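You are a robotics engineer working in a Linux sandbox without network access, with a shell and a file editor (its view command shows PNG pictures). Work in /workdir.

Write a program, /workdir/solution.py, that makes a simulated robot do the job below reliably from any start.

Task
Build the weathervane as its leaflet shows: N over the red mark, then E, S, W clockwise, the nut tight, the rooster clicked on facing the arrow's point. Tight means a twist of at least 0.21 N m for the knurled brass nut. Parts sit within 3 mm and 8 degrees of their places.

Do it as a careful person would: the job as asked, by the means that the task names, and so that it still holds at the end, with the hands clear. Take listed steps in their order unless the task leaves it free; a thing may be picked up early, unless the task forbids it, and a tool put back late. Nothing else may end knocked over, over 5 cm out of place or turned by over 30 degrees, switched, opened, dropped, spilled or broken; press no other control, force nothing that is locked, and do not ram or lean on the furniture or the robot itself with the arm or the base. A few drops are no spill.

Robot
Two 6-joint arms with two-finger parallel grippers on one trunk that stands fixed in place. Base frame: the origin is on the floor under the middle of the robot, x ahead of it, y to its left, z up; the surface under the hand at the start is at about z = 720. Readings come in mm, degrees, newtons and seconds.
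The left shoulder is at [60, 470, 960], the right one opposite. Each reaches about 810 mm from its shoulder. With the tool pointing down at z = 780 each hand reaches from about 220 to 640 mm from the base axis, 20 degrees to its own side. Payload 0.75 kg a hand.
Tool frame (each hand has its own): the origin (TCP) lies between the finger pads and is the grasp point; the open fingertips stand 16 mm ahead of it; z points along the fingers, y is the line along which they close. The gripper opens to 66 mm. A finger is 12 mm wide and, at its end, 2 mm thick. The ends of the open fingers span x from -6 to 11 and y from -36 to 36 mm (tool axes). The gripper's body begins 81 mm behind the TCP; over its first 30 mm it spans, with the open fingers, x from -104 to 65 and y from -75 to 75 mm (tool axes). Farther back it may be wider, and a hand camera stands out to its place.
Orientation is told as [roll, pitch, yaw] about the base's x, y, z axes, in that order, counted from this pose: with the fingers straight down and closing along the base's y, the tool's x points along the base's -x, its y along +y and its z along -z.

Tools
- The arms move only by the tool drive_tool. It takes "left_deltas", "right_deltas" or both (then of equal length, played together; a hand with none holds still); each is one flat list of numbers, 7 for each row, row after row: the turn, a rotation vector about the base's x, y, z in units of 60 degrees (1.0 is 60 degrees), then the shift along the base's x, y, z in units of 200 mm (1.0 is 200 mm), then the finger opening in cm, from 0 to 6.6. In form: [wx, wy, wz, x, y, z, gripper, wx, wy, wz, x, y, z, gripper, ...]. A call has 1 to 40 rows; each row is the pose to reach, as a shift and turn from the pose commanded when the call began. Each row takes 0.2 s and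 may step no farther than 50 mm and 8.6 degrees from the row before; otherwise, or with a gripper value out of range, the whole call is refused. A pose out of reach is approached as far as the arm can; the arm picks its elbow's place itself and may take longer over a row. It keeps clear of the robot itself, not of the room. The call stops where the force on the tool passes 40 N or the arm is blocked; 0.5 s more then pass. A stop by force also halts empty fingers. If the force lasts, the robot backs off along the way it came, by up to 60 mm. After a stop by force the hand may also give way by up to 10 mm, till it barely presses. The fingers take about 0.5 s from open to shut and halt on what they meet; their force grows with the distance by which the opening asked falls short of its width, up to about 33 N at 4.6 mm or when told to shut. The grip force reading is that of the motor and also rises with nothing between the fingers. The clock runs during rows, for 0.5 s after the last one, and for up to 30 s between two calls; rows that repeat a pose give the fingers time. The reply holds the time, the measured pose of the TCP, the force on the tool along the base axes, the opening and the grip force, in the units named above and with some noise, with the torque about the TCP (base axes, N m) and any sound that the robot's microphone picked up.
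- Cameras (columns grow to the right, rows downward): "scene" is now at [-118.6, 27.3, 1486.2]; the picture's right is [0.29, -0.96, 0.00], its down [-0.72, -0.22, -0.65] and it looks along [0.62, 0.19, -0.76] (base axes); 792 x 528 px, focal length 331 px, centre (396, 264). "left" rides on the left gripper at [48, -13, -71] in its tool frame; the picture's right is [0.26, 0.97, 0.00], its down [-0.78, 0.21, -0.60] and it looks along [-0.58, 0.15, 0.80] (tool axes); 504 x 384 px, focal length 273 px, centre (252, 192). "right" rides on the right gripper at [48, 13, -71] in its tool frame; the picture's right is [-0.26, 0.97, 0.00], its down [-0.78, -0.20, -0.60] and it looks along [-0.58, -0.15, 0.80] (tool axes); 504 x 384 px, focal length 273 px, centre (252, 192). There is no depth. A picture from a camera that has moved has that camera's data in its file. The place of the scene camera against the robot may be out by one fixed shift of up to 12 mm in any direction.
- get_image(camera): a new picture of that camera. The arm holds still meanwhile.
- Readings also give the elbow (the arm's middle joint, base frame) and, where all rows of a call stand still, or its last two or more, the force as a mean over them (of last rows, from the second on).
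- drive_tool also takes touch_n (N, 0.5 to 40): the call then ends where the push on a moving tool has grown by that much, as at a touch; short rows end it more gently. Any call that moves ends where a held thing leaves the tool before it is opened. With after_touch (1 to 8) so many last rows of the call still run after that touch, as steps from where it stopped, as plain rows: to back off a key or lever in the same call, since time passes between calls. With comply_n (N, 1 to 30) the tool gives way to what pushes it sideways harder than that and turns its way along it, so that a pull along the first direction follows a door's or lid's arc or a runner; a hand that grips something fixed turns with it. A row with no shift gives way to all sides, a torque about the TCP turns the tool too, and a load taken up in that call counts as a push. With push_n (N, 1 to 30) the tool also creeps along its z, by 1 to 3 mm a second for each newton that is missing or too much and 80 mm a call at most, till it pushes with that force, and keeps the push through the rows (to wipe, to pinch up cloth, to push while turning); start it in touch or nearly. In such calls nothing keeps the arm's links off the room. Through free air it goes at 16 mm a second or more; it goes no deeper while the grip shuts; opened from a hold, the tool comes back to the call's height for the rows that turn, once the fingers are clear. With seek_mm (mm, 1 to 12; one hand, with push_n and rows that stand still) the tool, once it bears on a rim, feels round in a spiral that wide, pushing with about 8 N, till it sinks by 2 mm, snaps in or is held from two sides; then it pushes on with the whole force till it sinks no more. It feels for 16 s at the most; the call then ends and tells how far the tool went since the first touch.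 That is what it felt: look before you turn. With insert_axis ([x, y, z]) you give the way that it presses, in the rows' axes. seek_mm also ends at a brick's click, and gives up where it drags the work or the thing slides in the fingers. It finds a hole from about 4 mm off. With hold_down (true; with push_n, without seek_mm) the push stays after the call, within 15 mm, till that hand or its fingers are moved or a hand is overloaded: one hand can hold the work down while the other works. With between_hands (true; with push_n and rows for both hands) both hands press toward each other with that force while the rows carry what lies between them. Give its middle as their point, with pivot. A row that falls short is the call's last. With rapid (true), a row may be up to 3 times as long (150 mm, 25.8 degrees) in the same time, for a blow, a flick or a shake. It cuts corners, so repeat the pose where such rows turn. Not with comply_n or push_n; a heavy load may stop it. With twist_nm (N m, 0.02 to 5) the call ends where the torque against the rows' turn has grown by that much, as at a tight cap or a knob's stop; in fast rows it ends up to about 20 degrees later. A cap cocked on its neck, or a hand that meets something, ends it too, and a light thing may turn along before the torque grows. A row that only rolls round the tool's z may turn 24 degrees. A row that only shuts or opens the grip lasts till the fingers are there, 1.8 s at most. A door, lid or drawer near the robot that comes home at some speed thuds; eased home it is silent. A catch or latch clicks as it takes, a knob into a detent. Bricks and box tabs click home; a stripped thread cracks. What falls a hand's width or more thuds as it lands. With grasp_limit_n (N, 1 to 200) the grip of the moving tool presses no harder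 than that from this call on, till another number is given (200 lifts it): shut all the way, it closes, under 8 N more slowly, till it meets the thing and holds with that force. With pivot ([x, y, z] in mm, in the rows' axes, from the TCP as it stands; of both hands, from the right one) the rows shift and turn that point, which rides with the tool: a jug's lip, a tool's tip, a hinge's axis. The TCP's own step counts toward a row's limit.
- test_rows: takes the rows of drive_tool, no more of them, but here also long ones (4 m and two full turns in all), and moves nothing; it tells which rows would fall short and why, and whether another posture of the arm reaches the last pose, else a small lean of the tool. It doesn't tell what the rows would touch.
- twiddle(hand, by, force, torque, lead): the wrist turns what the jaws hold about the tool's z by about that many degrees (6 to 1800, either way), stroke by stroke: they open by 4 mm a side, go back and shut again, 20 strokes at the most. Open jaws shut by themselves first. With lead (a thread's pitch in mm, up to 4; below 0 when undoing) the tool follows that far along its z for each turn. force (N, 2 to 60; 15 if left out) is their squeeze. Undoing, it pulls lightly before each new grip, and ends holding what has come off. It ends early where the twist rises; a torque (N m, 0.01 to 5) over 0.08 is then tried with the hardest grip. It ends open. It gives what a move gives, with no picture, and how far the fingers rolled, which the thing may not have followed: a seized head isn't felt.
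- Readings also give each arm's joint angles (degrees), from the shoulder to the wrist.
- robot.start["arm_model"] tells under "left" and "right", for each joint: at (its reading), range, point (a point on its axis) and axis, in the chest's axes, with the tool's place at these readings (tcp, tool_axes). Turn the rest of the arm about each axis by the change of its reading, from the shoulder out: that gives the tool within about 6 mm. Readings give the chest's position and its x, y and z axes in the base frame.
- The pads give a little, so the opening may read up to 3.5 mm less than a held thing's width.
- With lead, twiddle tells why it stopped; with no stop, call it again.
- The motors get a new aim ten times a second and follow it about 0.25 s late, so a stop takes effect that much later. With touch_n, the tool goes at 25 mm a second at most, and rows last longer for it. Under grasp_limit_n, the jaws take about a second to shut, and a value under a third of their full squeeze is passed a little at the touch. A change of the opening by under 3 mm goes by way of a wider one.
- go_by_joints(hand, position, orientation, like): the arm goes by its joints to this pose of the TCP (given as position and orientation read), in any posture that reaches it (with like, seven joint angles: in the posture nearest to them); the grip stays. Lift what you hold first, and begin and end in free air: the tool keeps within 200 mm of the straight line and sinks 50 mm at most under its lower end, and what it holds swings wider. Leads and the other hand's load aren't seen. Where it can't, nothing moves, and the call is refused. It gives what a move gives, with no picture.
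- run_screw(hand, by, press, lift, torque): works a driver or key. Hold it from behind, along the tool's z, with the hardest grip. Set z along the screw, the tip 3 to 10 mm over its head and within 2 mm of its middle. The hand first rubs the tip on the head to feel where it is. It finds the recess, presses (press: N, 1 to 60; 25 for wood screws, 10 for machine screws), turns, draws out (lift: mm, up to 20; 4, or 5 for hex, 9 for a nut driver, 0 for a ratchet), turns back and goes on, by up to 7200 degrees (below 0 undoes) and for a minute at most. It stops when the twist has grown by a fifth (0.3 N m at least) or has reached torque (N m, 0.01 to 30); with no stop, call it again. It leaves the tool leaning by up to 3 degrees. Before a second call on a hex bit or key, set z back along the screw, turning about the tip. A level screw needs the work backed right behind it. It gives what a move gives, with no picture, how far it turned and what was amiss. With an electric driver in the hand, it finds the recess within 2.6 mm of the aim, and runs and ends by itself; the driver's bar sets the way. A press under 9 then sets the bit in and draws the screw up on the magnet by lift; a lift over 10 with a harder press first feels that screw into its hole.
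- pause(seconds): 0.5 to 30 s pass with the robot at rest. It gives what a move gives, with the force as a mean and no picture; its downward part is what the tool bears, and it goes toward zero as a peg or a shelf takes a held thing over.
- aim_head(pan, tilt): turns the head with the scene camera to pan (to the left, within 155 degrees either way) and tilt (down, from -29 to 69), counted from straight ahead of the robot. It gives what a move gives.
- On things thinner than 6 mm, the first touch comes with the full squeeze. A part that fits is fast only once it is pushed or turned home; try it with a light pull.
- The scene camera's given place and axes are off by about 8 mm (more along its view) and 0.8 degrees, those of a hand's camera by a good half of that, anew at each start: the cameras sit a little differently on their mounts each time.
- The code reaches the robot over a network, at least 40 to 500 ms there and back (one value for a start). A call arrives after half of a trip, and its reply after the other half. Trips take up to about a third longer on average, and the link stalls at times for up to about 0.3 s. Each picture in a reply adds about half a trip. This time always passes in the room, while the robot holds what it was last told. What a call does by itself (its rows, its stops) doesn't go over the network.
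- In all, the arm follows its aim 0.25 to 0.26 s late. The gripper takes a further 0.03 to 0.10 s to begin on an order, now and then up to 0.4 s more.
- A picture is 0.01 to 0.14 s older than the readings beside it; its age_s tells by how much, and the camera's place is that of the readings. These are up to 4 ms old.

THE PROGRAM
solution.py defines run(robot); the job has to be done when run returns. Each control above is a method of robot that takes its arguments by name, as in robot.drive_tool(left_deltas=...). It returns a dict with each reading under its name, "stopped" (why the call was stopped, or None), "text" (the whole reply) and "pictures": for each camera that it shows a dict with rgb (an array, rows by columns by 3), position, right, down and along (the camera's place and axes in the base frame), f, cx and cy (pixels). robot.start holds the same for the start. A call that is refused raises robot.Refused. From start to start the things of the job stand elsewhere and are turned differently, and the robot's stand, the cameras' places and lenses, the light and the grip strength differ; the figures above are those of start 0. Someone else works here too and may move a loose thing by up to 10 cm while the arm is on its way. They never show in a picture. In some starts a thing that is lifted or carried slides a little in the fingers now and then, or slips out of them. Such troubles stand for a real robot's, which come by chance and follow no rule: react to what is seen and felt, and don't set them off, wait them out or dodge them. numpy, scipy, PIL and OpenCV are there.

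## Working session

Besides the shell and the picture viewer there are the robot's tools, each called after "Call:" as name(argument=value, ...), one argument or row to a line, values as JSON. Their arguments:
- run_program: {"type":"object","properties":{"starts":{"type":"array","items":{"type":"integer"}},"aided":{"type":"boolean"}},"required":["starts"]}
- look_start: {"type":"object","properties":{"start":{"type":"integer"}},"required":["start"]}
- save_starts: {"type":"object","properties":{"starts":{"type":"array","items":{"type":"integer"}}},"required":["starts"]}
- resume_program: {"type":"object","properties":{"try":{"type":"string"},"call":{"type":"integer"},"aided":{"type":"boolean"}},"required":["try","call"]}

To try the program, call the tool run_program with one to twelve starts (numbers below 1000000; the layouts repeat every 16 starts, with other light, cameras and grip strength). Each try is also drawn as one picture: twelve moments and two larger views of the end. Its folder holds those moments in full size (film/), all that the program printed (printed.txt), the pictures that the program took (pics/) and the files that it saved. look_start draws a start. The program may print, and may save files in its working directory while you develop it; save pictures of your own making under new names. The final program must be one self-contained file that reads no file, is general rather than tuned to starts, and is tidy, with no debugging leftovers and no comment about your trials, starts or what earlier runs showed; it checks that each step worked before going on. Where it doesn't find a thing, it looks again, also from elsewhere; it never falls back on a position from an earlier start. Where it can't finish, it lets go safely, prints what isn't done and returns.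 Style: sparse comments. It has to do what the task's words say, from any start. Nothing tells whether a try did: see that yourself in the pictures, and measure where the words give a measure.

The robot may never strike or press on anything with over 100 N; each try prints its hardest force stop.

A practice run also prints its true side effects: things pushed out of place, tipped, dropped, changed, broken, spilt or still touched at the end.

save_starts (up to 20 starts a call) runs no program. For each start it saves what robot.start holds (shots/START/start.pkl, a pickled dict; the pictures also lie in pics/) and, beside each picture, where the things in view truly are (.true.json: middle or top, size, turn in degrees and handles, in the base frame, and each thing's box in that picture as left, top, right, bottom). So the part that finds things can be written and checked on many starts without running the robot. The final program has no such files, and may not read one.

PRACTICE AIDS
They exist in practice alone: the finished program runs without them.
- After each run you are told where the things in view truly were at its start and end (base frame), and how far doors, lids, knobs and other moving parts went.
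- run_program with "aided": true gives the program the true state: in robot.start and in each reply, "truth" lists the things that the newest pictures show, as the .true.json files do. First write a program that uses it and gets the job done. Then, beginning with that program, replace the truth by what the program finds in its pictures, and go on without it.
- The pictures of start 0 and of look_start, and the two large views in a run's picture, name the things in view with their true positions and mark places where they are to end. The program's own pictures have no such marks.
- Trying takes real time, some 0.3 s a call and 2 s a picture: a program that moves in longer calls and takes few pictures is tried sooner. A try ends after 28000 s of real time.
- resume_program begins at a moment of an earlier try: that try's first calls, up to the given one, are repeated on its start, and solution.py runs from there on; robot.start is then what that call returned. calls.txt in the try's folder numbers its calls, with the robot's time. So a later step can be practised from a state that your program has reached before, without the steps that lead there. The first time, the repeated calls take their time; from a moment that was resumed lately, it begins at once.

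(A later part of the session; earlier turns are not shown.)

```bash
cd /workdir/dev; cat p8_find.py
```

```text
# ---------------------------------------------------------------- finding the parts

SEARCH = ("cross", "cupola", "roof", "rooster", "arrow", "large ball", "small ball", "nut")
REVERSIBLE = ("cupola", "large ball", "small ball")
DISTANT = ((2, 5), (2, 3), (1, 2), (1, 1.5))
CLOSE_UPS = ((-35, 60), (35, 55), (0, 80), (-10, 45), (60, 70), (-60, 70))
TOUR = (((0, 70), 40, 40, 240), ((-180, 100), 0, 70, 290), ((-170, -90), -40, 80, 290), ((0, 70), -50, 65, 230), ((140, 30), 0, 50, 330))
DIRECTIONS = np.array([apply(rz(137.508 * k) @ ry(math.degrees(math.acos(1 - (k + 0.5) / 150))), UP) for k in range(300)], np.float32)
RIM = np.concatenate([np.linspace(a, b, 8)[1:-1] for a, b in zip(rect(2, 2, 0), np.roll(rect(2, 2, 0), 1, 0))])
PAINT = {SHAPES["board"]: (RIM * (279, 149, 0), RIM * (261, 131, 0) + (0, 0, BOARD_TOP), 0.05),
         UNMARKED: (RIM * (85, 85, 0), RIM * (45, 45, 0) + (0, 0, 20), 0.03)}


@cache
def sketches(shape):
    """For each direction of sight, evenly spread points and tangents of the edges that show."""
    rows = []
    for direction in DIRECTIONS:
        i, contour = shape.outline(shape.middle + (250 + 2 * shape.radius) * direction)
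        length = np.cumsum(np.linalg.norm(np.cross(shape.along[i], direction), axis=1) * np.where(contour, 1, 0.6))
        i = i[np.searchsorted(length, (np.arange(120) + 0.5) / 120 * length[-1])]
        rows.append([shape.points[i], shape.along[i]])
    return np.array(rows, np.float32)


def rate(shape, poses, shots, reach, every=1):
    """How well the shape's edges agree with all the shots, for many poses at once."""
    sketch, total, seen = sketches(shape)[:, :, ::every], np.zeros(len(poses)), np.full(len(poses), 0.45)
    for shot in shots:
        view, local = shot.view, (inv(shot.camera) @ poses).astype(np.float32)
        middles = local[:, :3, :3] @ shape.middle.astype(np.float32) + local[:, :3, 3]
        k = np.flatnonzero((middles[:, 2] > 60) & view.holds(view.project(middles), -0.7 * shape.radius))
        turns = local[k, :3, :3]
        lines = sketch[((middles[k, None] @ turns)[:, 0] @ DIRECTIONS.T).argmin(1)]
        (x, y, z), (dx, dy, dz) = (turns[:, None] @ lines.swapaxes(2, 3)).transpose(1, 2, 0, 3)
        depth = np.maximum(z + local[k, 2, 3:], 1)
        x, y = (x + local[k, 0, 3:]) / depth, (y + local[k, 1, 3:]) / depth
        bins = (np.arctan2(dx - x * dz, y * dz - dy) * (BINS / np.pi) + (BINS + 0.5)).astype(np.int32) % BINS
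        u, v = (np.clip(c * view.f + float(middle + 0.5), 0, size - 1).astype(np.int32)
                for c, middle, size in zip((x, y), view.centre, view.size.tolist()))
        pixels = v * view.size[0] + u
        free, weight = shot.free.take(pixels), np.minimum(shot.range / middles[k, 2], 1.2) ** 2
        total[k] += weight * (view.response(reach).take(bins * shot.free.size + pixels) * free).mean(1) / 120
        seen[k] += weight * free.mean(1)
    return total / seen + paint(shape, poses, shots)


def leaders(poses, values, count, distance, angle):
    """The indices of the best poses that differ from each other."""
    values, picks = values.copy(), []
    for _ in range(count):
        picks.append(values.argmax())
        best = poses[picks[-1]]
        near = np.linalg.norm(poses[:, :3, 3] - best[:3, 3], axis=1) < distance
        values[near & ((poses[:, :3, :3] * best[:3, :3]).sum((1, 2)) >= 1 + 2 * math.cos(angle * DEG) - 1e-6)] = -9
    return picks


def climb(shape, poses, shots, stages, tilts=0):
    """Moves each pose about at random to where it agrees best; stages are (reach, mm). Tilts may vary where told."""
    rng = np.random.default_rng(0)
    freedom = np.ones((len(poses), 1, 6))
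    freedom[:, 0, 2:5] = np.reshape(tilts, (-1, 1))
    freedom[..., 3:] *= 1.5 / shape.radius
    for reach, size in stages:
        steps = rng.normal(size=(80, 6)) * np.linspace(0, 1.3 * size, 80)[:, None] * freedom
        cloud = np.repeat(poses[:, None], 80, 1)
        cloud[..., :3, :3] = Rotation.from_rotvec(steps[..., 3:].reshape(-1, 3)).as_matrix().reshape(-1, 80, 3, 3) @ cloud[..., :3, :3]
        cloud[..., :3, 3] += steps[..., :3] + (poses[:, None, :3, :3] - cloud[..., :3, :3]) @ shape.middle
        values = rate(shape, cloud.reshape(-1, 4, 4), shots, reach, 2 if reach > 2 else 1).reshape(len(poses), -1)
        poses = cloud[np.arange(len(poses)), values.argmax(1)]
    return poses, values.max(1)


def sweep(shape, spots, rests, shots, reach, count=24):
    """The best few of all the poses that have one of the attitudes on one of the spots."""
    found = []
    for rest in rests:
        poses = np.repeat(rest[None], len(spots), 0)
        poses[:, :3, 3] += spots
        poses = poses[np.argsort(-rate(shape, poses, shots, reach, 9))[:100 + len(poses) // 10]]
        values = rate(shape, poses, shots, reach, 2)
        found += [(poses[k], values[k]) for k in leaders(poses, values, max(4, count // len(rests)), 14, 180)]
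    poses, values = map(np.array, zip(*found))
    return poses[leaders(poses, values, count, 14, 20)]


def grid(xs, ys, step, z):
    return np.array([(x, y, z) for x in np.arange(*xs, step) for y in np.arange(*ys, step)], float)


def redness(shot, poses, points):
    """How much redder than green the shot is at the points of each pose; NaN where it can't tell."""
    local = inv(shot.camera) @ poses
    pixels = shot.view.project(points @ local[:, :3, :3].swapaxes(1, 2) + local[:, None, :3, 3])
    u, v = np.moveaxis(np.clip(pixels.round(), 0, shot.view.size - 1).astype(int), -1, 0)
    red, green, _ = np.moveaxis(shot.view.rgb[v, u] + 10.0, -1, 0)
    return np.where(shot.free[v, u], (red - green) / (red + green), np.nan)


def paint(shape, poses, shots):
    """How well the colours agree: a grey board on a reddish table, a green base on the board."""
    if shape not in PAINT:
        return 0
    redder, greener, most = PAINT[shape]
    steps = [np.nan_to_num(redness(shot, poses, redder) - redness(shot, poses, greener)) for shot in shots]
    return 0.4 * np.clip(np.array(steps) / most, -1, 1).mean((0, 2))


class Shot:
    """A picture (of a hand, or else of the head) with the arms' postures at the time."""

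    def __init__(self, rig, arm=None):
        self.arm, self.range = arm, 280.0 if arm else 1000.0
        self.view = rig.snap(arm) if arm else View(rig.robot.get_image(camera="scene")["pictures"]["scene"])
        self.postures = [(other.q, other.opening) for other in rig.arms]
        self.settle(rig)

    def settle(self, rig, parts=True):
        """Notes where the camera was by all that is known now, and which pixels show nothing known."""
        self.camera = self.arm.camera.pose() if self.arm else self.view.told
        self.covers = rig.covers(self.camera)
        self.free = np.zeros(self.view.size[::-1], np.uint8)
        self.free[3:-3, 3:-3] = 1
        self.hide(TRUNK_PLATE.solids, np.eye(4))
        for shape, pose in (solid for arm in rig.arms for solid in arm.solids()):
            self.hide(shape.solids, pose)
        self.open = cv2.erode(self.free, np.ones((21, 21), np.uint8))
        for part in rig.known() * parts:
            self.hide(part.shape.solids[part.name == "board":], part.pose())

    def shows(self, points):
        """Which of the points lie near enough and clear of the hands."""
        local = apply(inv(self.camera), points)
        u, v = np.clip(self.view.project(local).round(), 0, self.view.size - 1).astype(int).T
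        return (local[:, 2] > 60) & (np.linalg.norm(local, axis=1) < 480) & (self.open[v, u] > 0)

    def hide(self, solids, pose):
        for solid in solids:
            corners = apply(inv(self.camera) @ pose, solid.reshape(-1, 3))
            ahead, behind = corners[corners[:, 2] > 10], corners[corners[:, 2] <= 10]
            cuts = [a + (b - a) * (a[2] - 10) / (a[2] - b[2]) for a in ahead for b in behind]
            if len(ahead):
                hull = cv2.convexHull(self.view.project(np.array([*ahead, *cuts])).round().astype(np.int32))
                cv2.fillConvexPoly(self.free, hull, 0)
                cv2.polylines(self.free, [hull], True, 0, 4)


class Finder:
    def __init__(self, rig):
        self.rig, self.parts, self.shots = rig, rig.parts, []
        self.board, self.base = rig.parts["board"], rig.parts["base"]
        self.head, self.closer = None, cycle(CLOSE_UPS)

    def stand_on_board(self, part):
        local = inv(self.board.pose()) @ part.pose()
        self.rig.belief.expect(self.board, part, shift(*local[:2, 3], BOARD_TOP) @ rz(heading(local)), spread(50, 0.2, 0.1, 50))

    def visit(self, arm, target, bearing, dip, distance):
        """Takes a picture of a point from a direction that is counted from the arm's own."""
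        x, y, _ = target - arm.origin[:3, 3]
        wanted = apply(rz(math.degrees(math.atan2(y, x)) + bearing * arm.sign) @ ry(dip), (1, 0, 0))
        with suppress(Trouble):
            self.rig.park(self.rig.other(arm))
        if self.rig.face(arm, target[None], (distance, distance + 50, distance + 100), lambda sights: 12 * (1 - sights @ wanted), but=[self.base]):
            self.shots.append(Shot(self.rig, arm))

    def nearer_arm(self, point):
        return min(self.rig.arms, key=lambda arm: np.linalg.norm(point - arm.origin[:3, 3]))

    def inspect(self, point, distance=210):
        for _ in range(2):
            self.visit(self.nearer_arm(point), point, *next(self.closer), distance)

    def tour(self):
        for arm in self.rig.arms:
            for (x, y), *direction in TOUR:
                self.visit(arm, apply(self.board.pose(), (x * arm.sign, y, 30)), *direction)

    def fill_gaps(self):
        """Looks at the places that fewer than two shots show."""
        spots = self.spots(step=30, margin=-25) + (0, 0, 10)
        spots = spots[spots[:, 0] > TRUNK_PLATE.high[0] + 50]
        near = np.linalg.norm(spots[:, None] - spots, axis=2) < 100
        tries = np.zeros(len(spots))
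        for _ in range(5):
            seen = np.sum([shot.shows(spots) for shot in self.shots], 0)
            gaps = near @ (np.maximum(2 - seen, 0) * (tries < 2))
            if gaps.max() > 7:
                spot = spots[gaps.argmax()]
                self.visit(self.nearer_arm(spot), spot, *next(self.closer), 290)
                tries += near[gaps.argmax()]

    def replay(self, shots):
        """Yields the shots, each time with the arms set as they stood then."""
        now = [(arm.q, arm.opening) for arm in self.rig.arms]
        for shot in [*shots, None]:
            for arm, (q, opening) in zip(self.rig.arms, shot.postures if shot else now):
                arm.joints.read(q)
                arm.tool.fade(0.0, FLEX)
                arm.tool.local, arm.opening = np.eye(4), opening
            if shot:
                yield shot

    def refresh(self):
        for shot in self.replay(self.shots):
            shot.settle(self.rig)

    def refine(self, part, least=SURE):
        for shot in self.replay(self.shots):
            self.rig.fit(shot.arm.camera, shot.view, part, least, 0.3)

    def overview(self, spots):
        """The head's picture, and the poses in it that look most like the base with its stack."""
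        for arm in self.rig.arms:
            self.rig.park(arm)
        shot = Shot(self.rig)
        shot.settle(self.rig, False)
        return shot, sweep(assembly(self.rig.stack()), spots, [rz(yaw) for yaw in range(0, 90, 7)], [shot], 2)

    def spot_base(self):
        for pan, tilt in ((0, 52), (25, 55), (-20, 55), (10, 62)):
            shot, poses = self.overview(grid((250, 700), (-300, 400), 7, TABLE + BOARD_TOP))
            poses, values = climb(UNMARKED, poses, [shot], DISTANT)
            if values.max() > 0.5:
                return shot, poses[values.argmax()]
            self.rig.call("aim_head", pan=pan, tilt=tilt)
        raise Trouble("the base is nowhere to be seen")

    def find_board(self, shots, middle, reach, yaws):
        """Finds the board, which lies under the base with its long side toward the robot."""
        base = self.base.pose()
        spots = grid((-reach, reach), (-reach, reach), min(9, reach / 8), base[2, 3] - BOARD_TOP) + (*middle[:2], 0)
        poses = sweep(self.board.shape, spots, [rz(yaw) for yaw in yaws], shots, 4, 40)
        poses, values = climb(self.board.shape, poses, shots, ((4, 5), (4, 3), (2, 2), (2, 1)))
        self.board.set(self.base, inv(base) @ poses[values.argmax()], spread(3, 0.3, 0.2, 0.8))
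        self.board.attach(None)

    def surest_first(self, shots, fit):
        """Takes in the best fits first, as they guide the others; returns the shots that gave one."""
        left = list(shots)
        for least, share in ((0.7, 0.7), (0.66, 0.6), (0.62, 0.5), (0.56, 0.3)):
            for shot in self.replay(left):
                found = fit(shot.arm.camera, shot.view, least=least, share=share)
                if found and found.score > least:
                    left.remove(shot)
        return [shot for shot in shots if shot not in left]

    def calibrate(self, shots):
        """Learns the errors of arms and cameras from the fingers and the base."""
        for shot in self.replay(shots):
            self.rig.fit_fingers(shot.arm, shot.view)
        return self.surest_first(shots, partial(self.rig.fit, part=self.base, shape=UNMARKED))

    def relocate(self):
        """Fits the base and the board anew in the shots, as either may have slid."""
        self.base.loosen(spread(4, 0, 0, 5))
        self.board.loosen(spread(5, 0, 0, 1.2))
        self.surest_first(self.shots, self.rig.fit_vane)
        self.refine(self.base, 0.5)
        for shot in self.replay(self.shots):
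            self.rig.fit(shot.arm.camera, shot.view, self.board, 0.5, doubt=spread(12, 0, 0, 3))
        self.refresh()

    def glance(self):
        """Looks from both hands where the base and the board now are."""
        self.shots = []
        for arm in self.rig.arms:
            self.visit(arm, apply(self.base.pose(), (0, 0, 20)), 0, 60, 330)
        self.relocate()
        self.shots = []

    def find_mark(self):
        """Turns the base's model by quarters so that its mark lies where the shots show red."""
        poses = np.array([self.base.pose() @ rz(turn) for turn in QUARTERS])
        red = np.array([redness(shot, poses, rect(14, 5, 20, 0, -39)).mean(1) for shot in self.shots])
        red = np.nansum(red - red.mean(1, keepdims=True), 0)
        self.base.set(self.board, inv(self.board.pose()) @ poses[red.argmax()], spread(1, 0.2, 0.1, 0.5))
        self.base.attach(None)

    def overhang(self, points):
        """How far points lie outside the board's edge."""
        return (np.abs(apply(inv(self.board.pose()), points)[..., :2]) - (270, 140)).max(-1)

    def spots(self, step=6, margin=0, ramp=18):
        """Points on the board, on the base's slab and on the table around them."""
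        spots = apply(self.board.pose(), grid((-330 - margin, 345 + margin), (-190 - margin, 280 + margin), step, 0))
        spots[:, 2] += np.interp(self.overhang(spots), (0, ramp), (BOARD_TOP, 0))
        spots[:, 2] += 20 * (np.abs(apply(inv(self.base.pose()), spots)[:, :2]).max(1) < 57)
        return spots

    def judge(self, part, pose, shots=None):
        """The share of the part's edges that the shots show if it stands about so, and their length."""
        found = length = 0.0
        for shot in shots or self.shots:
            covers = [cover for cover in shot.covers if cover[0] is not part.shape]
            fit = measure(shot.view, part.shape, inv(shot.camera) @ pose, spread(0.8, 0.8, 1, 1.5), covers)
            if fit:
                found, length = found + fit.score * fit.trace.length, length + fit.trace.length
        return found / (length + 120), length

    def perches(self, name):
        """Poses in which a part stands in a holder, or on its seat or on the way down to it."""
        poses = list(holder_poses(self.board.pose())) * (name in LETTERS)
        if name in ORDER and all(self.parts[other].built for other in needs(name)):
            turns = range(0, 360, 6) if name in ("arrow", "rooster") else (0,) if SYMMETRY.get(name) is ROUND else range(0, 360, 15)
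            goal = seat(name, self.rig.scene())
            poses += [raised(goal, height) @ rz(turn) for height in np.arange(0, gates(name)[0] + 2, 3) for turn in turns]
        return np.array(poses)

    def sharpen(self, part, poses, tilts):
        """The poses, each moved to where it agrees best, with their scores; none may lie within another part."""
        poses, _ = climb(part.shape, poses, self.shots, ((2, 3), (2, 2), (2, 1.4), (2, 1), (1, 0.7)), tilts)
        others = [self.parts[name] for name in ORDER if self.parts[name].known and not self.parts[name].built]

        def taken(pose):
            return any(other.shape.contains(apply(inv(other.pose()) @ pose, part.shape.middles), 2).mean() > 0.3 for other in others)

        return [(0.0 if taken(pose) else self.judge(part, pose)[0], pose) for pose in poses]

    def candidates(self, part, spots, tumbled):
        """The likeliest poses of a part that stands, or else has tumbled, on one of the spots."""
        shape, shots, perches = part.shape, self.shots, self.perches(part.name)
        round_ = SYMMETRY.get(part.name) is ROUND
        rests = attitudes(part.name, TUMBLES[part.name] if tumbled else (0,), min(30 if round_ else 15, 700 / shape.radius))
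        poses = sweep(shape, spots, rests, shots, 4, 20)
        tilts = tumbled | part.lost | (np.abs(self.overhang(poses[:, :3, 3])) < shape.radius)
        if len(perches) and not tumbled:
            poses = np.r_[poses, perches[leaders(perches, rate(shape, perches, shots, 2, 2), 4, 5, 20)]]
            tilts = np.r_[tilts, [0.4] * 4]
        poses, values = climb(shape, poses, shots, ((4, 4), (4, 3), (2, 3), (2, 2)), tilts)
        picks = leaders(poses, values, 7, 8, 40 if round_ else 15)
        return self.sharpen(part, poses[picks], np.maximum(tilts[picks], 0.15))

    def levelled(self, part, pose):
        """If the part rests about flat on the board or the table: its exact pose there and its doubt, else None."""
        middle, local = apply(pose, part.shape.middle), inv(self.board.pose()) @ pose
        over = self.overhang(middle)
        for tilt in (0, 90, -90) if part.name in LETTERS else (0,):
            flat = rz(heading(local @ rx(-tilt))) @ rx(tilt)
            flat[:2, 3] = (apply(local, part.shape.middle) - apply(flat, part.shape.middle))[:2]
            flat[2, 3] = BOARD_TOP * (over < 0) - apply(flat, part.shape.corners)[:, 2].min()
            distance, angle = apart(flat @ frame(part.shape.middle), local @ frame(part.shape.middle))
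            if angle < 6 + 3 * bool(tilt) and distance < 4 and not -4 < over < part.shape.radius:
                return flat, adjoint(rx(-tilt)) @ spread(2, 0.4, 0.4, 3) @ adjoint(rx(-tilt)).T
        return None

    def accept(self, part, pose):
        """Takes a find for true; what lies on the board slides with it."""
        if part.name in REVERSIBLE and pose[2, 2] < 0:
            pose = pose @ shift(0, 0, part.shape.high[2]) @ rx(180)
        flat = self.levelled(part, pose)
        part.set(*(self.board, *flat) if flat else (None, pose, spread(2, 2, 3, 3)))
        part.attach(self.board if self.overhang(pose[:3, 3]) < 0 and pose[2, 3] < TABLE + 60 else None)
        self.refine(part)
        self.refresh()

    def find(self, part):
        """Searches the shots for a part, a lost one first near its last place, and takes close-ups of doubtful finds."""
        last, found, inspected = part.pose(), [], []

        def merit(find):
            score, pose = find
            distance, angle = apart(pose, last) if part.lost else (0, 0)
            return score - 0.04 * (lean(pose) > 30) - 0.06 * (distance > 300) + 0.04 * (part.lost and distance < 15 and angle < 30)

        for k in range(7):
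            if k == 1 and part.lost:
                self.fill_gaps()
            found = self.sharpen(part, np.array([pose for _, pose in found[:5]]), 0.6) if found else []
            for tumbled in (False, True):
                if max(map(merit, found), default=0) < (0.55 if k else CLEAR):
                    spots = self.spots(ramp=4 if tumbled else 18)
                    near = np.linalg.norm(spots[:, :2] - last[:2, 3], axis=1) < 150
                    found += self.candidates(part, spots[near] if part.lost and k < 3 and near.any() else spots, tumbled)
            found.sort(key=merit, reverse=True)
            middles = [apply(pose, part.shape.middle) for _, pose in found]
            fresh = [middle for middle in middles if all(np.linalg.norm(middle - other) > 30 for other in inspected)]
            score, pose = found[0]
            looked = not fresh or fresh[0] is not middles[0]
            plain = part.name not in LETTERS and self.levelled(part, pose)
            if max(score, merit(found[0])) > (0.52 if looked else CLEAR if plain else 0.68) and merit(found[0]) > 0.47:
                return self.accept(part, pose)
            inspected.append(fresh[0] if fresh and k % 3 != 2 else middles[0])
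            self.inspect(inspected[-1])
        raise Trouble("the %s is nowhere to be seen" % part.name)

    def read_letters(self, shots):
        """Assigns letters to the holders as the shots show them; they are likelier to face the robot."""
        letters, poses = [self.parts[name] for name in LETTERS], holder_poses(np.eye(4))
        for letter in letters:
            letter.known = False
        self.refresh()
        scores = np.array([[self.judge(letter, self.board.pose() @ pose, shots)[0] for pose in poses] for letter in letters])
        scores = scores.reshape(4, 4, 2) + (0.02, 0)
        for i, k in zip(*linear_sum_assignment(-scores.max(2))):
            if scores[i, k].max() > 0.36:
                letters[i].set(self.board, poses[2 * k + scores[i, k].argmax()], spread(0.8, 0.3, 1.5, 2))
        self.refresh()

    def find_letters(self):
        """Reads the letters in the holders from the front."""
        middle, count = apply(self.board.pose(), (*np.mean(HOLDERS, 0), 42)), len(self.shots)
        arm = self.nearer_arm(middle)
        x, y, _ = middle - arm.origin[:3, 3]
        front = wrap(heading(self.board.pose()) + 90 - math.degrees(math.atan2(y, x))) * arm.sign
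        for aside, turn in ((-35, 15), (35, -15), (0, 0)):
            self.visit(arm, middle + aside * self.board.pose()[:3, 0], front + turn, 40, 180)
        self.read_letters(self.shots[count:] or self.shots)
        for name in LETTERS:
            if self.parts[name].known:
                self.refine(self.parts[name])

    def missing(self):
        return [self.parts[name] for name in (*SEARCH, *LETTERS) if not self.parts[name].known]

    def find_block(self):
        """A block behind the board, if it is there, has to be kept clear of."""
        spots = self.spots()
        score, pose = max(self.candidates(self.parts["block"], spots[self.overhang(spots) > 30], False), key=lambda found: found[0])
        if score > 0.54:
            self.accept(self.parts["block"], pose)

    def survey(self):
        """Finds everything for the first time, and calibrates the arms on the way."""
        rig = self.rig
        for arm in rig.arms:
            arm.anchor()
            arm.swing([arm.home])
        overview, first = self.spot_base()
        self.base.set(None, first, spread(12, 0.3, 0.2, 3))
        overview.settle(rig)
        self.find_board([overview], first[:3, 3], 220, np.arange(-165, -14, 2.5))
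        rig.searching = True
        for arm in rig.arms:
            self.visit(arm, apply(first, (0, 0, 20)), 0, 55, 300)
        shots, self.board.known = self.calibrate(self.shots), False
        self.refresh()
        overview.camera = self.base.pose() @ inv(first) @ overview.camera
        self.find_board([overview, *shots], self.base.pose()[:3, 3], 220, np.arange(-165, -14, 2.5))
        self.tour()
        self.calibrate([shot for shot in self.shots if shot not in shots])
        board, self.board.known, self.base.known = self.board.pose(), False, False
        self.refresh()
        self.find_board(self.shots, board[:3, 3], 40, heading(board) + np.arange(-3, 3.1, 1))
        self.find_mark()
        self.refine(self.board)
        self.refine(self.base)
        self.head = self.base.pose() @ inv(first @ rz(90 * round(wrap(heading(self.base.pose()) - heading(first)) / 90)))
        self.refresh()
        self.fill_gaps()
        self.find_block()
        self.read_letters(self.shots)
        for name in SEARCH:
            with suppress(Trouble):
                self.find(self.parts[name])
        rig.searching = bool(self.missing())
        self.find_letters()
        self.shots = []

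    def follow_base(self):
        """Checks by the head's picture whether the base has been moved."""
        before = self.base.pose()
        x, y, z = (inv(self.head) @ before)[:3, 3]
        shot, poses = self.overview(grid((x - 120, x + 121), (y - 120, y + 121), 6, z))
        poses, values = climb(assembly(self.rig.stack()), np.r_[poses, [inv(self.head) @ before]], [shot], DISTANT)
        best = self.head @ poses[values.argmax()]
        if values.max() > values[-1] + 0.1:
            turn = wrap(heading(best) - heading(before), 90)
            self.base.put(None, frame((*best[:2, 3], before[2, 3]), before[:3, :3]) @ rz(turn), spread(7, 0.3, 0.2, 3))

    def absent(self, part, least):
        """Whether the shots show the part's place well enough, and too few of its edges there."""
        score, length = self.judge(part, part.pose())
        return length > 60 and score < least * length / (length + 120)

    def take_stock(self):
        """Looks over everything anew; parts that aren't where they were are searched for."""
        self.rig.searching, self.shots = True, []
        self.follow_base()
        self.tour()
        self.relocate()
        for part in [self.parts[name] for name in ORDER]:
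            if part.known and not (part.built and part.name in STACK) and self.absent(part, 0.36 if part.built else 0.44):
                part.lose()
        self.refresh()
        for part in self.missing():
            self.find(part)
        self.rig.searching, self.shots = False, []
```

```bash
cd /workdir/dev; cat p9_job.py
```

```text
# ---------------------------------------------------------------- the job

# twists as read, with about 0.07 N m of the wrist's friction in them
TIGHT, FIRM = 0.3, 0.34
STROKE, PITCH = 140.0, 1.0
JOLT, WANDER, SWING = spread(0.7, 0.7, 1.0, 1.0), spread(4, 0, 0, 7), spread(0.7, 0.3, 2.5, 12)
UNDER = np.array([(0, 0, 3), (0, 0, 0), (0, 0, -5), (0, 0, -12)])


class Builder:
    def __init__(self, robot):
        self.rig = Rig(robot)
        self.parts, self.finder = self.rig.parts, Finder(self.rig)
        self.base, self.tight, self.unsure = self.parts["base"], False, False
        self.tightenings = self.pointings = 0

    def host(self, name):
        return self.parts["cross" if name in LETTERS else "arrow" if name == "rooster" else "base"]

    def confirm(self, arm, part):
        """Looks at a part and its neighbours, and gives up those that don't stand where they should."""
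        view, middle = self.rig.snap(arm), part.pose()[:3, 3]
        fit = self.rig.fit(arm.camera, view, part, doubt=spread(5, 2, 3, 6))
        gone = [part] if fit and fit.score < SURE and fit.trace.share > 0.25 else []
        for other in [self.parts[name] for name in ORDER]:
            if other is not part and not other.built and np.linalg.norm(other.pose()[:3, 3] - middle) < 150:
                fit = self.rig.fit(arm.camera, view, other, 0.55, 0.8)
                gone += [other] if fit and fit.score < 0.22 else []
        for other in set(gone) - {self.base}:
            other.lose()
        if gone:
            raise Trouble("the %s isn't where it was" % gone[0].name)

    def take(self, part, plan):
        rig, arm = self.rig, plan.arm

        def tool(back):
            return backed(part.pose() @ plan.grip, back)

        rig.park(rig.other(arm))
        arm.asked = plan.opening
        rig.travel(arm, arm.solve(tool(45)))
        self.confirm(arm, part)
        arm.slide(tool(14))
        arm.settle(tool(14), PAD, 1.2, 2.5, 3)
        arm.slide(tool(0), step=5)
        arm.settle(tool(0), PAD, 0.8, 0.9, 4)
        if apart(arm.tool.pose(), tool(0))[0] < 5.5:
            if part.name in LETTERS and lean(part.pose()) > 70:
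                arm.slide(raised(tool(0), -2.5), step=1, free=False)
            arm.grip(0)
        if not -5 < arm.opening - plan.width < 2.5 or arm.opening < 1:
            self.back_off(arm, plan.opening)
            part.loosen(spread(3, 1, 3, 5))
            raise Trouble("the fingers didn't get the %s" % part.name)
        part.attach(arm.tool)
        part.loosen(spread(1, 0.7, 2, 3))
        arm.held, arm.gripped, arm.plan = part, arm.opening, plan

    def back_off(self, arm, opening):
        arm.grip(opening)
        tool = arm.tool.pose()
        if not arm.slide(backed(tool, 45), step=12):
            arm.slide(raised(tool, 30), step=12)

    def let_go(self, plan, parent):
        arm, part = plan.arm, plan.arm.held
        arm.relax()
        part.attach(parent)
        arm.held = None
        part.loosen(spread(0.8, 1.5, 1.2, 3))
        self.back_off(arm, plan.opening)

    def shove(self, part, goal):
        """Slides or turns a part without lifting it, with a new grip wherever the arm runs out of room."""
        for _ in range(4):
            scene = self.rig.scene()
            distance, angle = apart(scene[part.name], goal)
            if distance < 9 and angle < 4:
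                return
            plans = (shoving(self.rig, part.name, scene, pose) for pose in blend(scene[part.name], goal, 4)[::-1])
            plan = next(filter(None, plans), None)
            if plan is None:
                raise Trouble("no grip to move the %s with" % part.name)
            arm, aim, parent = plan.arm, plan.goal, part.parent
            self.take(part, plan)
            before, ease = part.pose(), 8 if part is self.base else 0
            for _ in range(4):
                arm.slide(*(raised(pose, ease) @ inv(part.local) for pose in blend(before, aim, 6)), step=12, free=False)
                miss, turn = (plan.goal - part.pose())[:2, 3], wrap(heading(plan.goal) - heading(part.pose()))
                if np.hypot(*miss) < 5 and abs(turn) < 2:
                    break
                before, aim = aim, shift(*0.8 * miss, 0) @ aim @ rz(0.8 * turn)
            self.let_go(plan, parent)
            if part is self.base:
                self.finder.stand_on_board(part)
                self.finder.glance()
            else:
                self.confirm(arm, part)

    def watch(self, worker, part, host, target, way):
        """Brings the other hand's camera to look across the direction that is known least."""
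        pose, covariance = self.rig.belief.predict(host, part)
        doubt = (host.pose() @ pose)[:3, :2] @ np.linalg.eigh(covariance[:2, :2])[1][:, 1]
        observer = self.rig.other(worker)
        there = self.rig.face(observer, target + UNDER, (170, 220, 280, 350), lambda s: 4 * (s @ doubt) ** 2 + 3 * s[:, 2] ** 2,
                              but=[host, part], others=[None, *way])
        return [observer, worker] if there else [worker]

    def play(self, part):
        """How a held part may have slid between the pads or turned about them."""
        pads = adjoint(inv(part.local) @ shift(*PAD))
        return pads @ np.diag(np.array([4, 0.5, 5, 2 * DEG, 9 * DEG, 2 * DEG]) ** 2) @ pads.T

    def compare(self, arms, part, host):
        """Measures the part against its host from each hand: the best scores of both, and the correction."""
        rig, best = self.rig, {part: 0, host: 0}
        views, before = [rig.snap(arm) for arm in arms], inv(host.pose()) @ part.pose()
        doubt = self.play(part) if any(arm.held is part for arm in rig.arms) else spread(2, 5, 4, 6)
        for arm, view in zip(arms, views):
            rig.fit_vane(arm.camera, view, doubt=WANDER)
        for arm, view in zip(arms, views):
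            fits = [(host, rig.fit(arm.camera, view, host, 0.48, doubt=SWING if host.name == "arrow" else None)),
                    (part, rig.fit(arm.camera, view, part, doubt=doubt))]
            if host is self.base:
                fits.append((host, rig.fit(arm.camera, view, host, 0.48, shape=ROD)))
            for thing, fit in fits:
                best[thing] = max(best[thing], fit.score if fit else 0)
        return best[part], best[host], np.linalg.norm((inv(host.pose()) @ part.pose() - before)[:2, 3])

    def line_up(self, arm, watchers, host, goal):
        """Holds the part at the goal (in the host's frame), looking and correcting until both agree."""
        part = arm.held
        for k in range(5):
            part.loosen(0.1 * JOLT)
            *scores, change = self.compare(watchers, part, host)
            seen = scores[0] > 0.45, scores[1] > 0.5
            if k and all(seen) and change < 0.8:
                return
            part.loosen(0 if seen[0] else spread(3, 3, 5, 5))
            (self.base if host.name == "cross" else host).loosen(0 if seen[1] else spread(3, 0, 0, 5))
            if all(seen):
                arm.slide(host.pose() @ raised(goal, 2) @ inv(part.local), step=5)
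                arm.settle(host.pose() @ goal @ inv(part.local), part.local[:3, 3], 0.7, 4, 3)
        if not all(seen):
            raise Trouble("the %s can't be lined up" % part.name)

    def check_grip(self, plan):
        """Makes sure that the hand can bring the part to its goal the way it now holds it."""
        part = plan.arm.held
        distance, angle = apart(inv(part.local), plan.grip)
        if distance > 4 or angle > 6:
            actual = Plan(plan.arm, inv(part.local), plan.width, plan.goal)
            if Planner(self.rig, part.name, self.rig.scene(), gates(part.name)[0] + 15).end_cost(actual, False) == np.inf:
                raise Trouble("the %s has shifted too far in the fingers" % part.name)

    def thread(self, arm, host, goal, heights):
        """Lowers the held part through each gate to the goal; tells whether it came to bear there."""
        part = arm.held

        def at(height):
            return host.pose() @ raised(goal, height) @ inv(part.local)

        def over():
            return (inv(host.pose()) @ part.pose() - goal)[2, 3]

        for gate in heights:
            if over() > gate - 3:
                arm.slide(at(gate + 4), step=4, free=False)
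                arm.settle(at(gate + 3.5), part.local[:3, 3], 0.4, 3, 3)
                arm.slide(at(gate - 7), step=2, free=False)
            if over() > gate - 3:
                arm.press(4, seek_mm=3)
                self.base.loosen(spread(1.5, 0, 0, 1.5))
            if over() > gate - 3:
                return False
        for depth in (3, 7):
            arm.slide(at(-depth), step=6 if over() > 15 else 2, free=False)
            if over() < 1.5 and part.name not in LETTERS:
                return True
        return -4.2 < over() < 3

    def insert(self, plan, host, heights):
        """Carries the held part over its seat, threads it on and lets go; tells whether it shows there."""
        rig, arm, part = self.rig, plan.arm, plan.arm.held
        goal = inv(host.pose()) @ plan.goal

        def at(height):
            return host.pose() @ raised(goal, height) @ inv(part.local)

        rig.travel(arm, arm.solve(at(heights[0] + 20)))
        part.loosen(JOLT)
        self.compare([arm], part, host)
        way = [q for q in arm.solve([at(h) for h in np.linspace(0, heights[0], 3)]) if q[0] > LOW[0]]
        watchers = self.watch(arm, part, host, apply(plan.goal, (0, 0, heights[0])), way)
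        for _ in range(3):
            self.line_up(arm, watchers, host, raised(goal, heights[0] + 8))
            if host.name != "board":
                self.check_grip(plan)
            rig.heard = ""
            if self.thread(arm, host, goal, heights) and (part.name != "rooster" or self.click(arm)):
                self.let_go(plan, host)
                part.put(host, goal, spread(0.7, 0.6, 3, 6) if part.name == "arrow" else spread(0.5, 0.5, 1, 3))
                return self.compare(watchers, part, host)[0] > 0.36
            arm.slide(raised(arm.tool.pose(), (at(heights[0] + 12) - arm.tool.pose())[2, 3]), step=4)
            part.loosen(4 * JOLT)
            host.loosen(spread(1, 0.1, 0.1, 2))
        raise Trouble("the %s doesn't go on" % part.name)

    def click(self, arm):
        for force in (6, 12, 18):
            if not self.rig.heard:
                arm.press(force)
        return bool(self.rig.heard)

    def set_down(self, plan):
        arm, part = plan.arm, plan.arm.held
        if part.name in LETTERS and lean(plan.goal) < 25:
            self.insert(plan, self.parts["board"], [TAB])
            return
        self.rig.travel(arm, arm.solve(raised(plan.goal, 30) @ inv(part.local)))
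        part.loosen(JOLT)
        self.compare([arm], part, self.parts["board"])
        arm.slide(raised(plan.goal, 8) @ inv(part.local), step=5)
        arm.settle(raised(plan.goal, 6) @ inv(part.local), part.local[:3, 3], 2, 3, 2)
        arm.slide(raised(plan.goal, -3) @ inv(part.local), step=2, free=False)
        self.let_go(plan, self.parts["board"])
        self.confirm(arm, part)

    def lift(self, part, plan):
        """Takes a part and raises it clear of whatever it stands on or in."""
        x, y, z = (inv(self.base.pose()) @ part.pose())[:3, 3]
        self.take(part, plan)
        plan.arm.slide(raised(plan.arm.tool.pose(), max(30, ROD_TOP + 20 - z) if np.hypot(x, y) < 10 else 30), step=6)
        self.rig.fit(plan.arm.camera, self.rig.snap(plan.arm), part, doubt=self.play(part))

    def relay(self, name, site):
        plan = staging(self.rig, name, self.rig.scene(), site)
        if plan is None:
            raise Trouble("no way to bring the %s within reach" % name)
        self.lift(self.parts[name], plan)
        self.set_down(plan)

    def offset(self, name):
        """How far a part is from its seat: sideways and up (mm), and in its turn (degrees)."""
        scene = self.rig.scene()
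        goals = alike(name, seat(name, scene))
        x, y, z = (inv(goals[0]) @ scene[name])[:3, 3]
        free = name == "arrow" or SYMMETRY.get(name) is ROUND
        return np.hypot(x, y), z, lean(scene[name]) if free else min(apart(goal, scene[name])[1] for goal in goals)

    def seated(self, name):
        aside, over, turn = self.offset(name)
        return aside < 3.5 and -3.5 < over < 3.5 + (NUT_LOOSE - STACK["nut"]) * (name == "nut") and turn < (12 if name == "nut" else 8)

    def mount(self, name):
        part, host = self.parts[name], self.host(name)
        if not self.seated(name):
            plan = mounting(self.rig, name, self.rig.scene())
            if plan is None:
                self.relay(name, self.base.pose())
                plan = mounting(self.rig, name, self.rig.scene())
            if plan is None:
                raise Trouble("no grip brings the %s to its place" % name)
            rest = (NUT_LOOSE - STACK["nut"]) * (name == "nut")
            plan.goal = raised(plan.goal, rest)
            self.lift(part, plan)
            if not self.insert(plan, host, [gate - rest for gate in gates(name)]) or not self.seated(name):
                part.lose()
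                raise Trouble("the %s doesn't sit right" % name)
        part.attach(host)
        part.built = True

    def mount_letter(self):
        names = [name for name in LETTERS if not self.parts[name].built]
        self.mount(easiest_letter(self.rig, names, self.rig.scene())[1])

    def tighten(self):
        """Turns the nut down in strokes of the wrist, with the tool upright over the rod."""
        rig, base, nut = self.rig, self.base, self.parts["nut"]
        height = (inv(base.pose()) @ nut.pose())[2, 3]

        def posture(arm, over):
            q = arm.solve([over_nut(base.pose(), height + over, turn) for turn in ROUND])
            return q[np.nan_to_num(np.abs(q[:, 5] + STROKE), nan=999).argmin()]

        def look(arms):
            nut.put(base, shift(0, 0, height), spread(0.3, 0.7, 0.3, 15))
            base.loosen(spread(1, 0, 0, 1.5))
            self.compare(arms, nut, base)

        arm = min(rig.arms, key=lambda arm: strain(posture(arm, 35)))
        rig.park(rig.other(arm))
        arm.asked = 42
        rig.travel(arm, posture(arm, 35))
        look([arm])
        watchers = self.watch(arm, nut, base, apply(nut.pose(), (0, 0, 7)), [posture(arm, 0)])
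        arm.slide(arm.frames(posture(arm, 14))[6], step=5)
        twists = []
        for _ in range(13):
            look(watchers)
            arm.settle(arm.frames(posture(arm, 0))[6], (0, 0, PAD[2]), 0.5, 1.2, 5)
            arm.grip(0)
            if not 22.5 < arm.opening < 30:
                self.back_off(arm, 42)
                raise Trouble("the fingers didn't get the nut")
            turned, twist = self.stroke(arm)
            arm.relax()
            arm.grip(42)
            height = max(STACK["nut"], height - turned / 360 * PITCH)
            twists += [twist] * (twist > 0.2)
            if twist > FIRM or len(twists) == 3:
                break
            arm.swing([np.r_[arm.q[:5], -STROKE]])
        arm.slide(raised(arm.tool.pose(), 30))
        look(watchers)
        self.tight = max(twists, default=0) > TIGHT and self.offset("nut")[1] < 3.5
        self.tightenings += 1
        if not self.tight:
            raise Trouble("the nut isn't tight")

    def stroke(self, arm):
        """One turn of the wrist; where the twist rises, it goes on in small steps. Gives the turn and the twist read."""
        start, readings, twist = arm.q[5], [0.0], 0.0
        if not arm.follow([np.r_[arm.q[:5], roll] for roll in np.arange(start + 7, STROKE, 7)], free=False, twist_nm=0.2):
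            posture = arm.q
            for roll in np.arange(posture[5] + 4, min(posture[5] + 35, HIGH[5]), 2.5):
                arm.follow([np.r_[posture[:5], roll]], free=False, hold=3)
                readings.append(arm.reply[arm.side + "_moment"][2])
                twist = max(twist, np.mean(readings[-2:]))
                if twist > FIRM + 0.02:
                    break
        return arm.q[5] - start, twist

    def prepare(self):
        """Slides the base to where the arms can work on it, after moving what would be in the way."""
        site, relays = choose_site(self.rig, self.rig.scene())
        for name in relays:
            self.relay(name, site)
        self.shove(self.base, site)

    def point_arrow(self):
        self.pointings += 1
        self.shove(self.parts["arrow"], seat("arrow", self.rig.scene()))

    def unload(self, arm):
        """Puts down whatever the hand holds; what is only being shoved is let go."""
        part = arm.held
        try:
            plan = None if part is self.base or part.built else putting_down(self.rig, arm, self.rig.scene())
            if plan:
                self.set_down(plan)
        finally:
            if arm.held:
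                if not (part is self.base or part.built):
                    self.lower(arm)
                self.let_go(arm.plan, self.host(part.name) if part.built else None)

    def lower(self, arm):
        """The last resort: lowers the held part over a free spot, whichever way up it is."""
        part, scene = arm.held, self.rig.scene()
        poses, costs = free_poses("cupola" if part.shape.radius < 50 else "roof", {k: v for k, v in scene.items() if k != part.name}, scene["base"])
        corners = apply(part.pose(), part.shape.corners)
        tools = np.repeat(arm.tool.pose()[None], len(poses), 0)
        tools[:, :3, 3] += poses[:, :3, 3] - (*corners[:, :2].mean(0), corners[:, 2].min())
        costs = costs + awkward(arm, tools)
        if costs.min(initial=np.inf) < np.inf:
            with suppress(Trouble):
                self.rig.travel(arm, arm.solve(raised(tools[costs.argmin()], 30)))
                arm.slide(tools[costs.argmin()], step=4)

    def clear_hands(self):
        """Empties the hands and draws them back, upward first, as things may not be where they were."""
        for arm in self.rig.arms:
            with suppress(Trouble):
                if arm.held:
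                    self.unload(arm)
        self.rig.searching = True
        for arm in self.rig.arms:
            try:
                self.rig.park(arm)
            except Trouble:
                self.rig.searching = False
                with suppress(Trouble):
                    self.back_off(arm, min(OPEN, arm.opening + 10))
                    self.rig.park(arm)

    def attempt(self, step, tries=5):
        """Does a step; after any trouble, empties the hands, looks over everything and tries again."""
        for k in range(tries):
            try:
                if self.unsure or self.finder.missing():
                    self.clear_hands()
                    self.finder.take_stock()
                    self.unsure = False
                return step()
            except Trouble as trouble:
                self.unsure = True
                print("Setback:", trouble)
                if k == tries - 1:
                    raise

    def review(self):
        """Looks at the finished vane from both sides, and takes back what doesn't sit right."""
        finder = self.finder
        for arm, (height, bearing) in product(self.rig.arms, ((230, -30), (170, 30))):
            finder.visit(arm, apply(self.base.pose(), (0, 0, height)), bearing, 30, 240)
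        finder.relocate()
        self.parts["arrow"].loosen(0.2 * SWING)
        for name in ["cross", *LETTERS, "arrow", "rooster"]:
            finder.refine(self.parts[name], 0.5)
        finder.refresh()
        for name in ["rooster", "arrow", *LETTERS]:
            if finder.absent(self.parts[name], 0.33):
                self.parts[name].lose()
        finder.shots = []

    def remaining(self):
        """What is still to do, in its order: words for it, and the step (None where there is no more to try)."""
        steps = [("the %s isn't on" % name, partial(self.mount, name)) for name in STACK if not self.parts[name].built]
        steps += [("the nut isn't known to be tight", self.tighten if self.tightenings < 2 else None)] * (not self.tight)
        steps += [("the %s isn't in its slot" % name, self.mount_letter) for name in LETTERS if not self.parts[name].built]
        if not self.parts["arrow"].built:
            steps += [("the arrow isn't on", partial(self.mount, "arrow"))]
        elif abs(wrap(heading(self.parts["arrow"].pose()) - heading(self.base.pose()))) > 5.5:
            steps += [("the arrow doesn't point west", self.point_arrow if self.pointings < 4 else None)]
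        return steps + [("the rooster isn't on", partial(self.mount, "rooster"))] * (not self.parts["rooster"].built)

    def pending(self):
        return [step for _, step in self.remaining() if step]

    def next_step(self):
        for step in self.pending()[:1]:
            step()

    def steps(self):
        yield self.finder.survey
        yield self.prepare_if_possible
        for _ in range(3):
            for _ in range(25):
                if self.pending():
                    yield partial(self.attempt, self.next_step)
            yield partial(self.attempt, self.review)
            if not self.pending():
                break

    def prepare_if_possible(self):
        with suppress(Trouble):
            self.attempt(self.prepare, tries=4)
```

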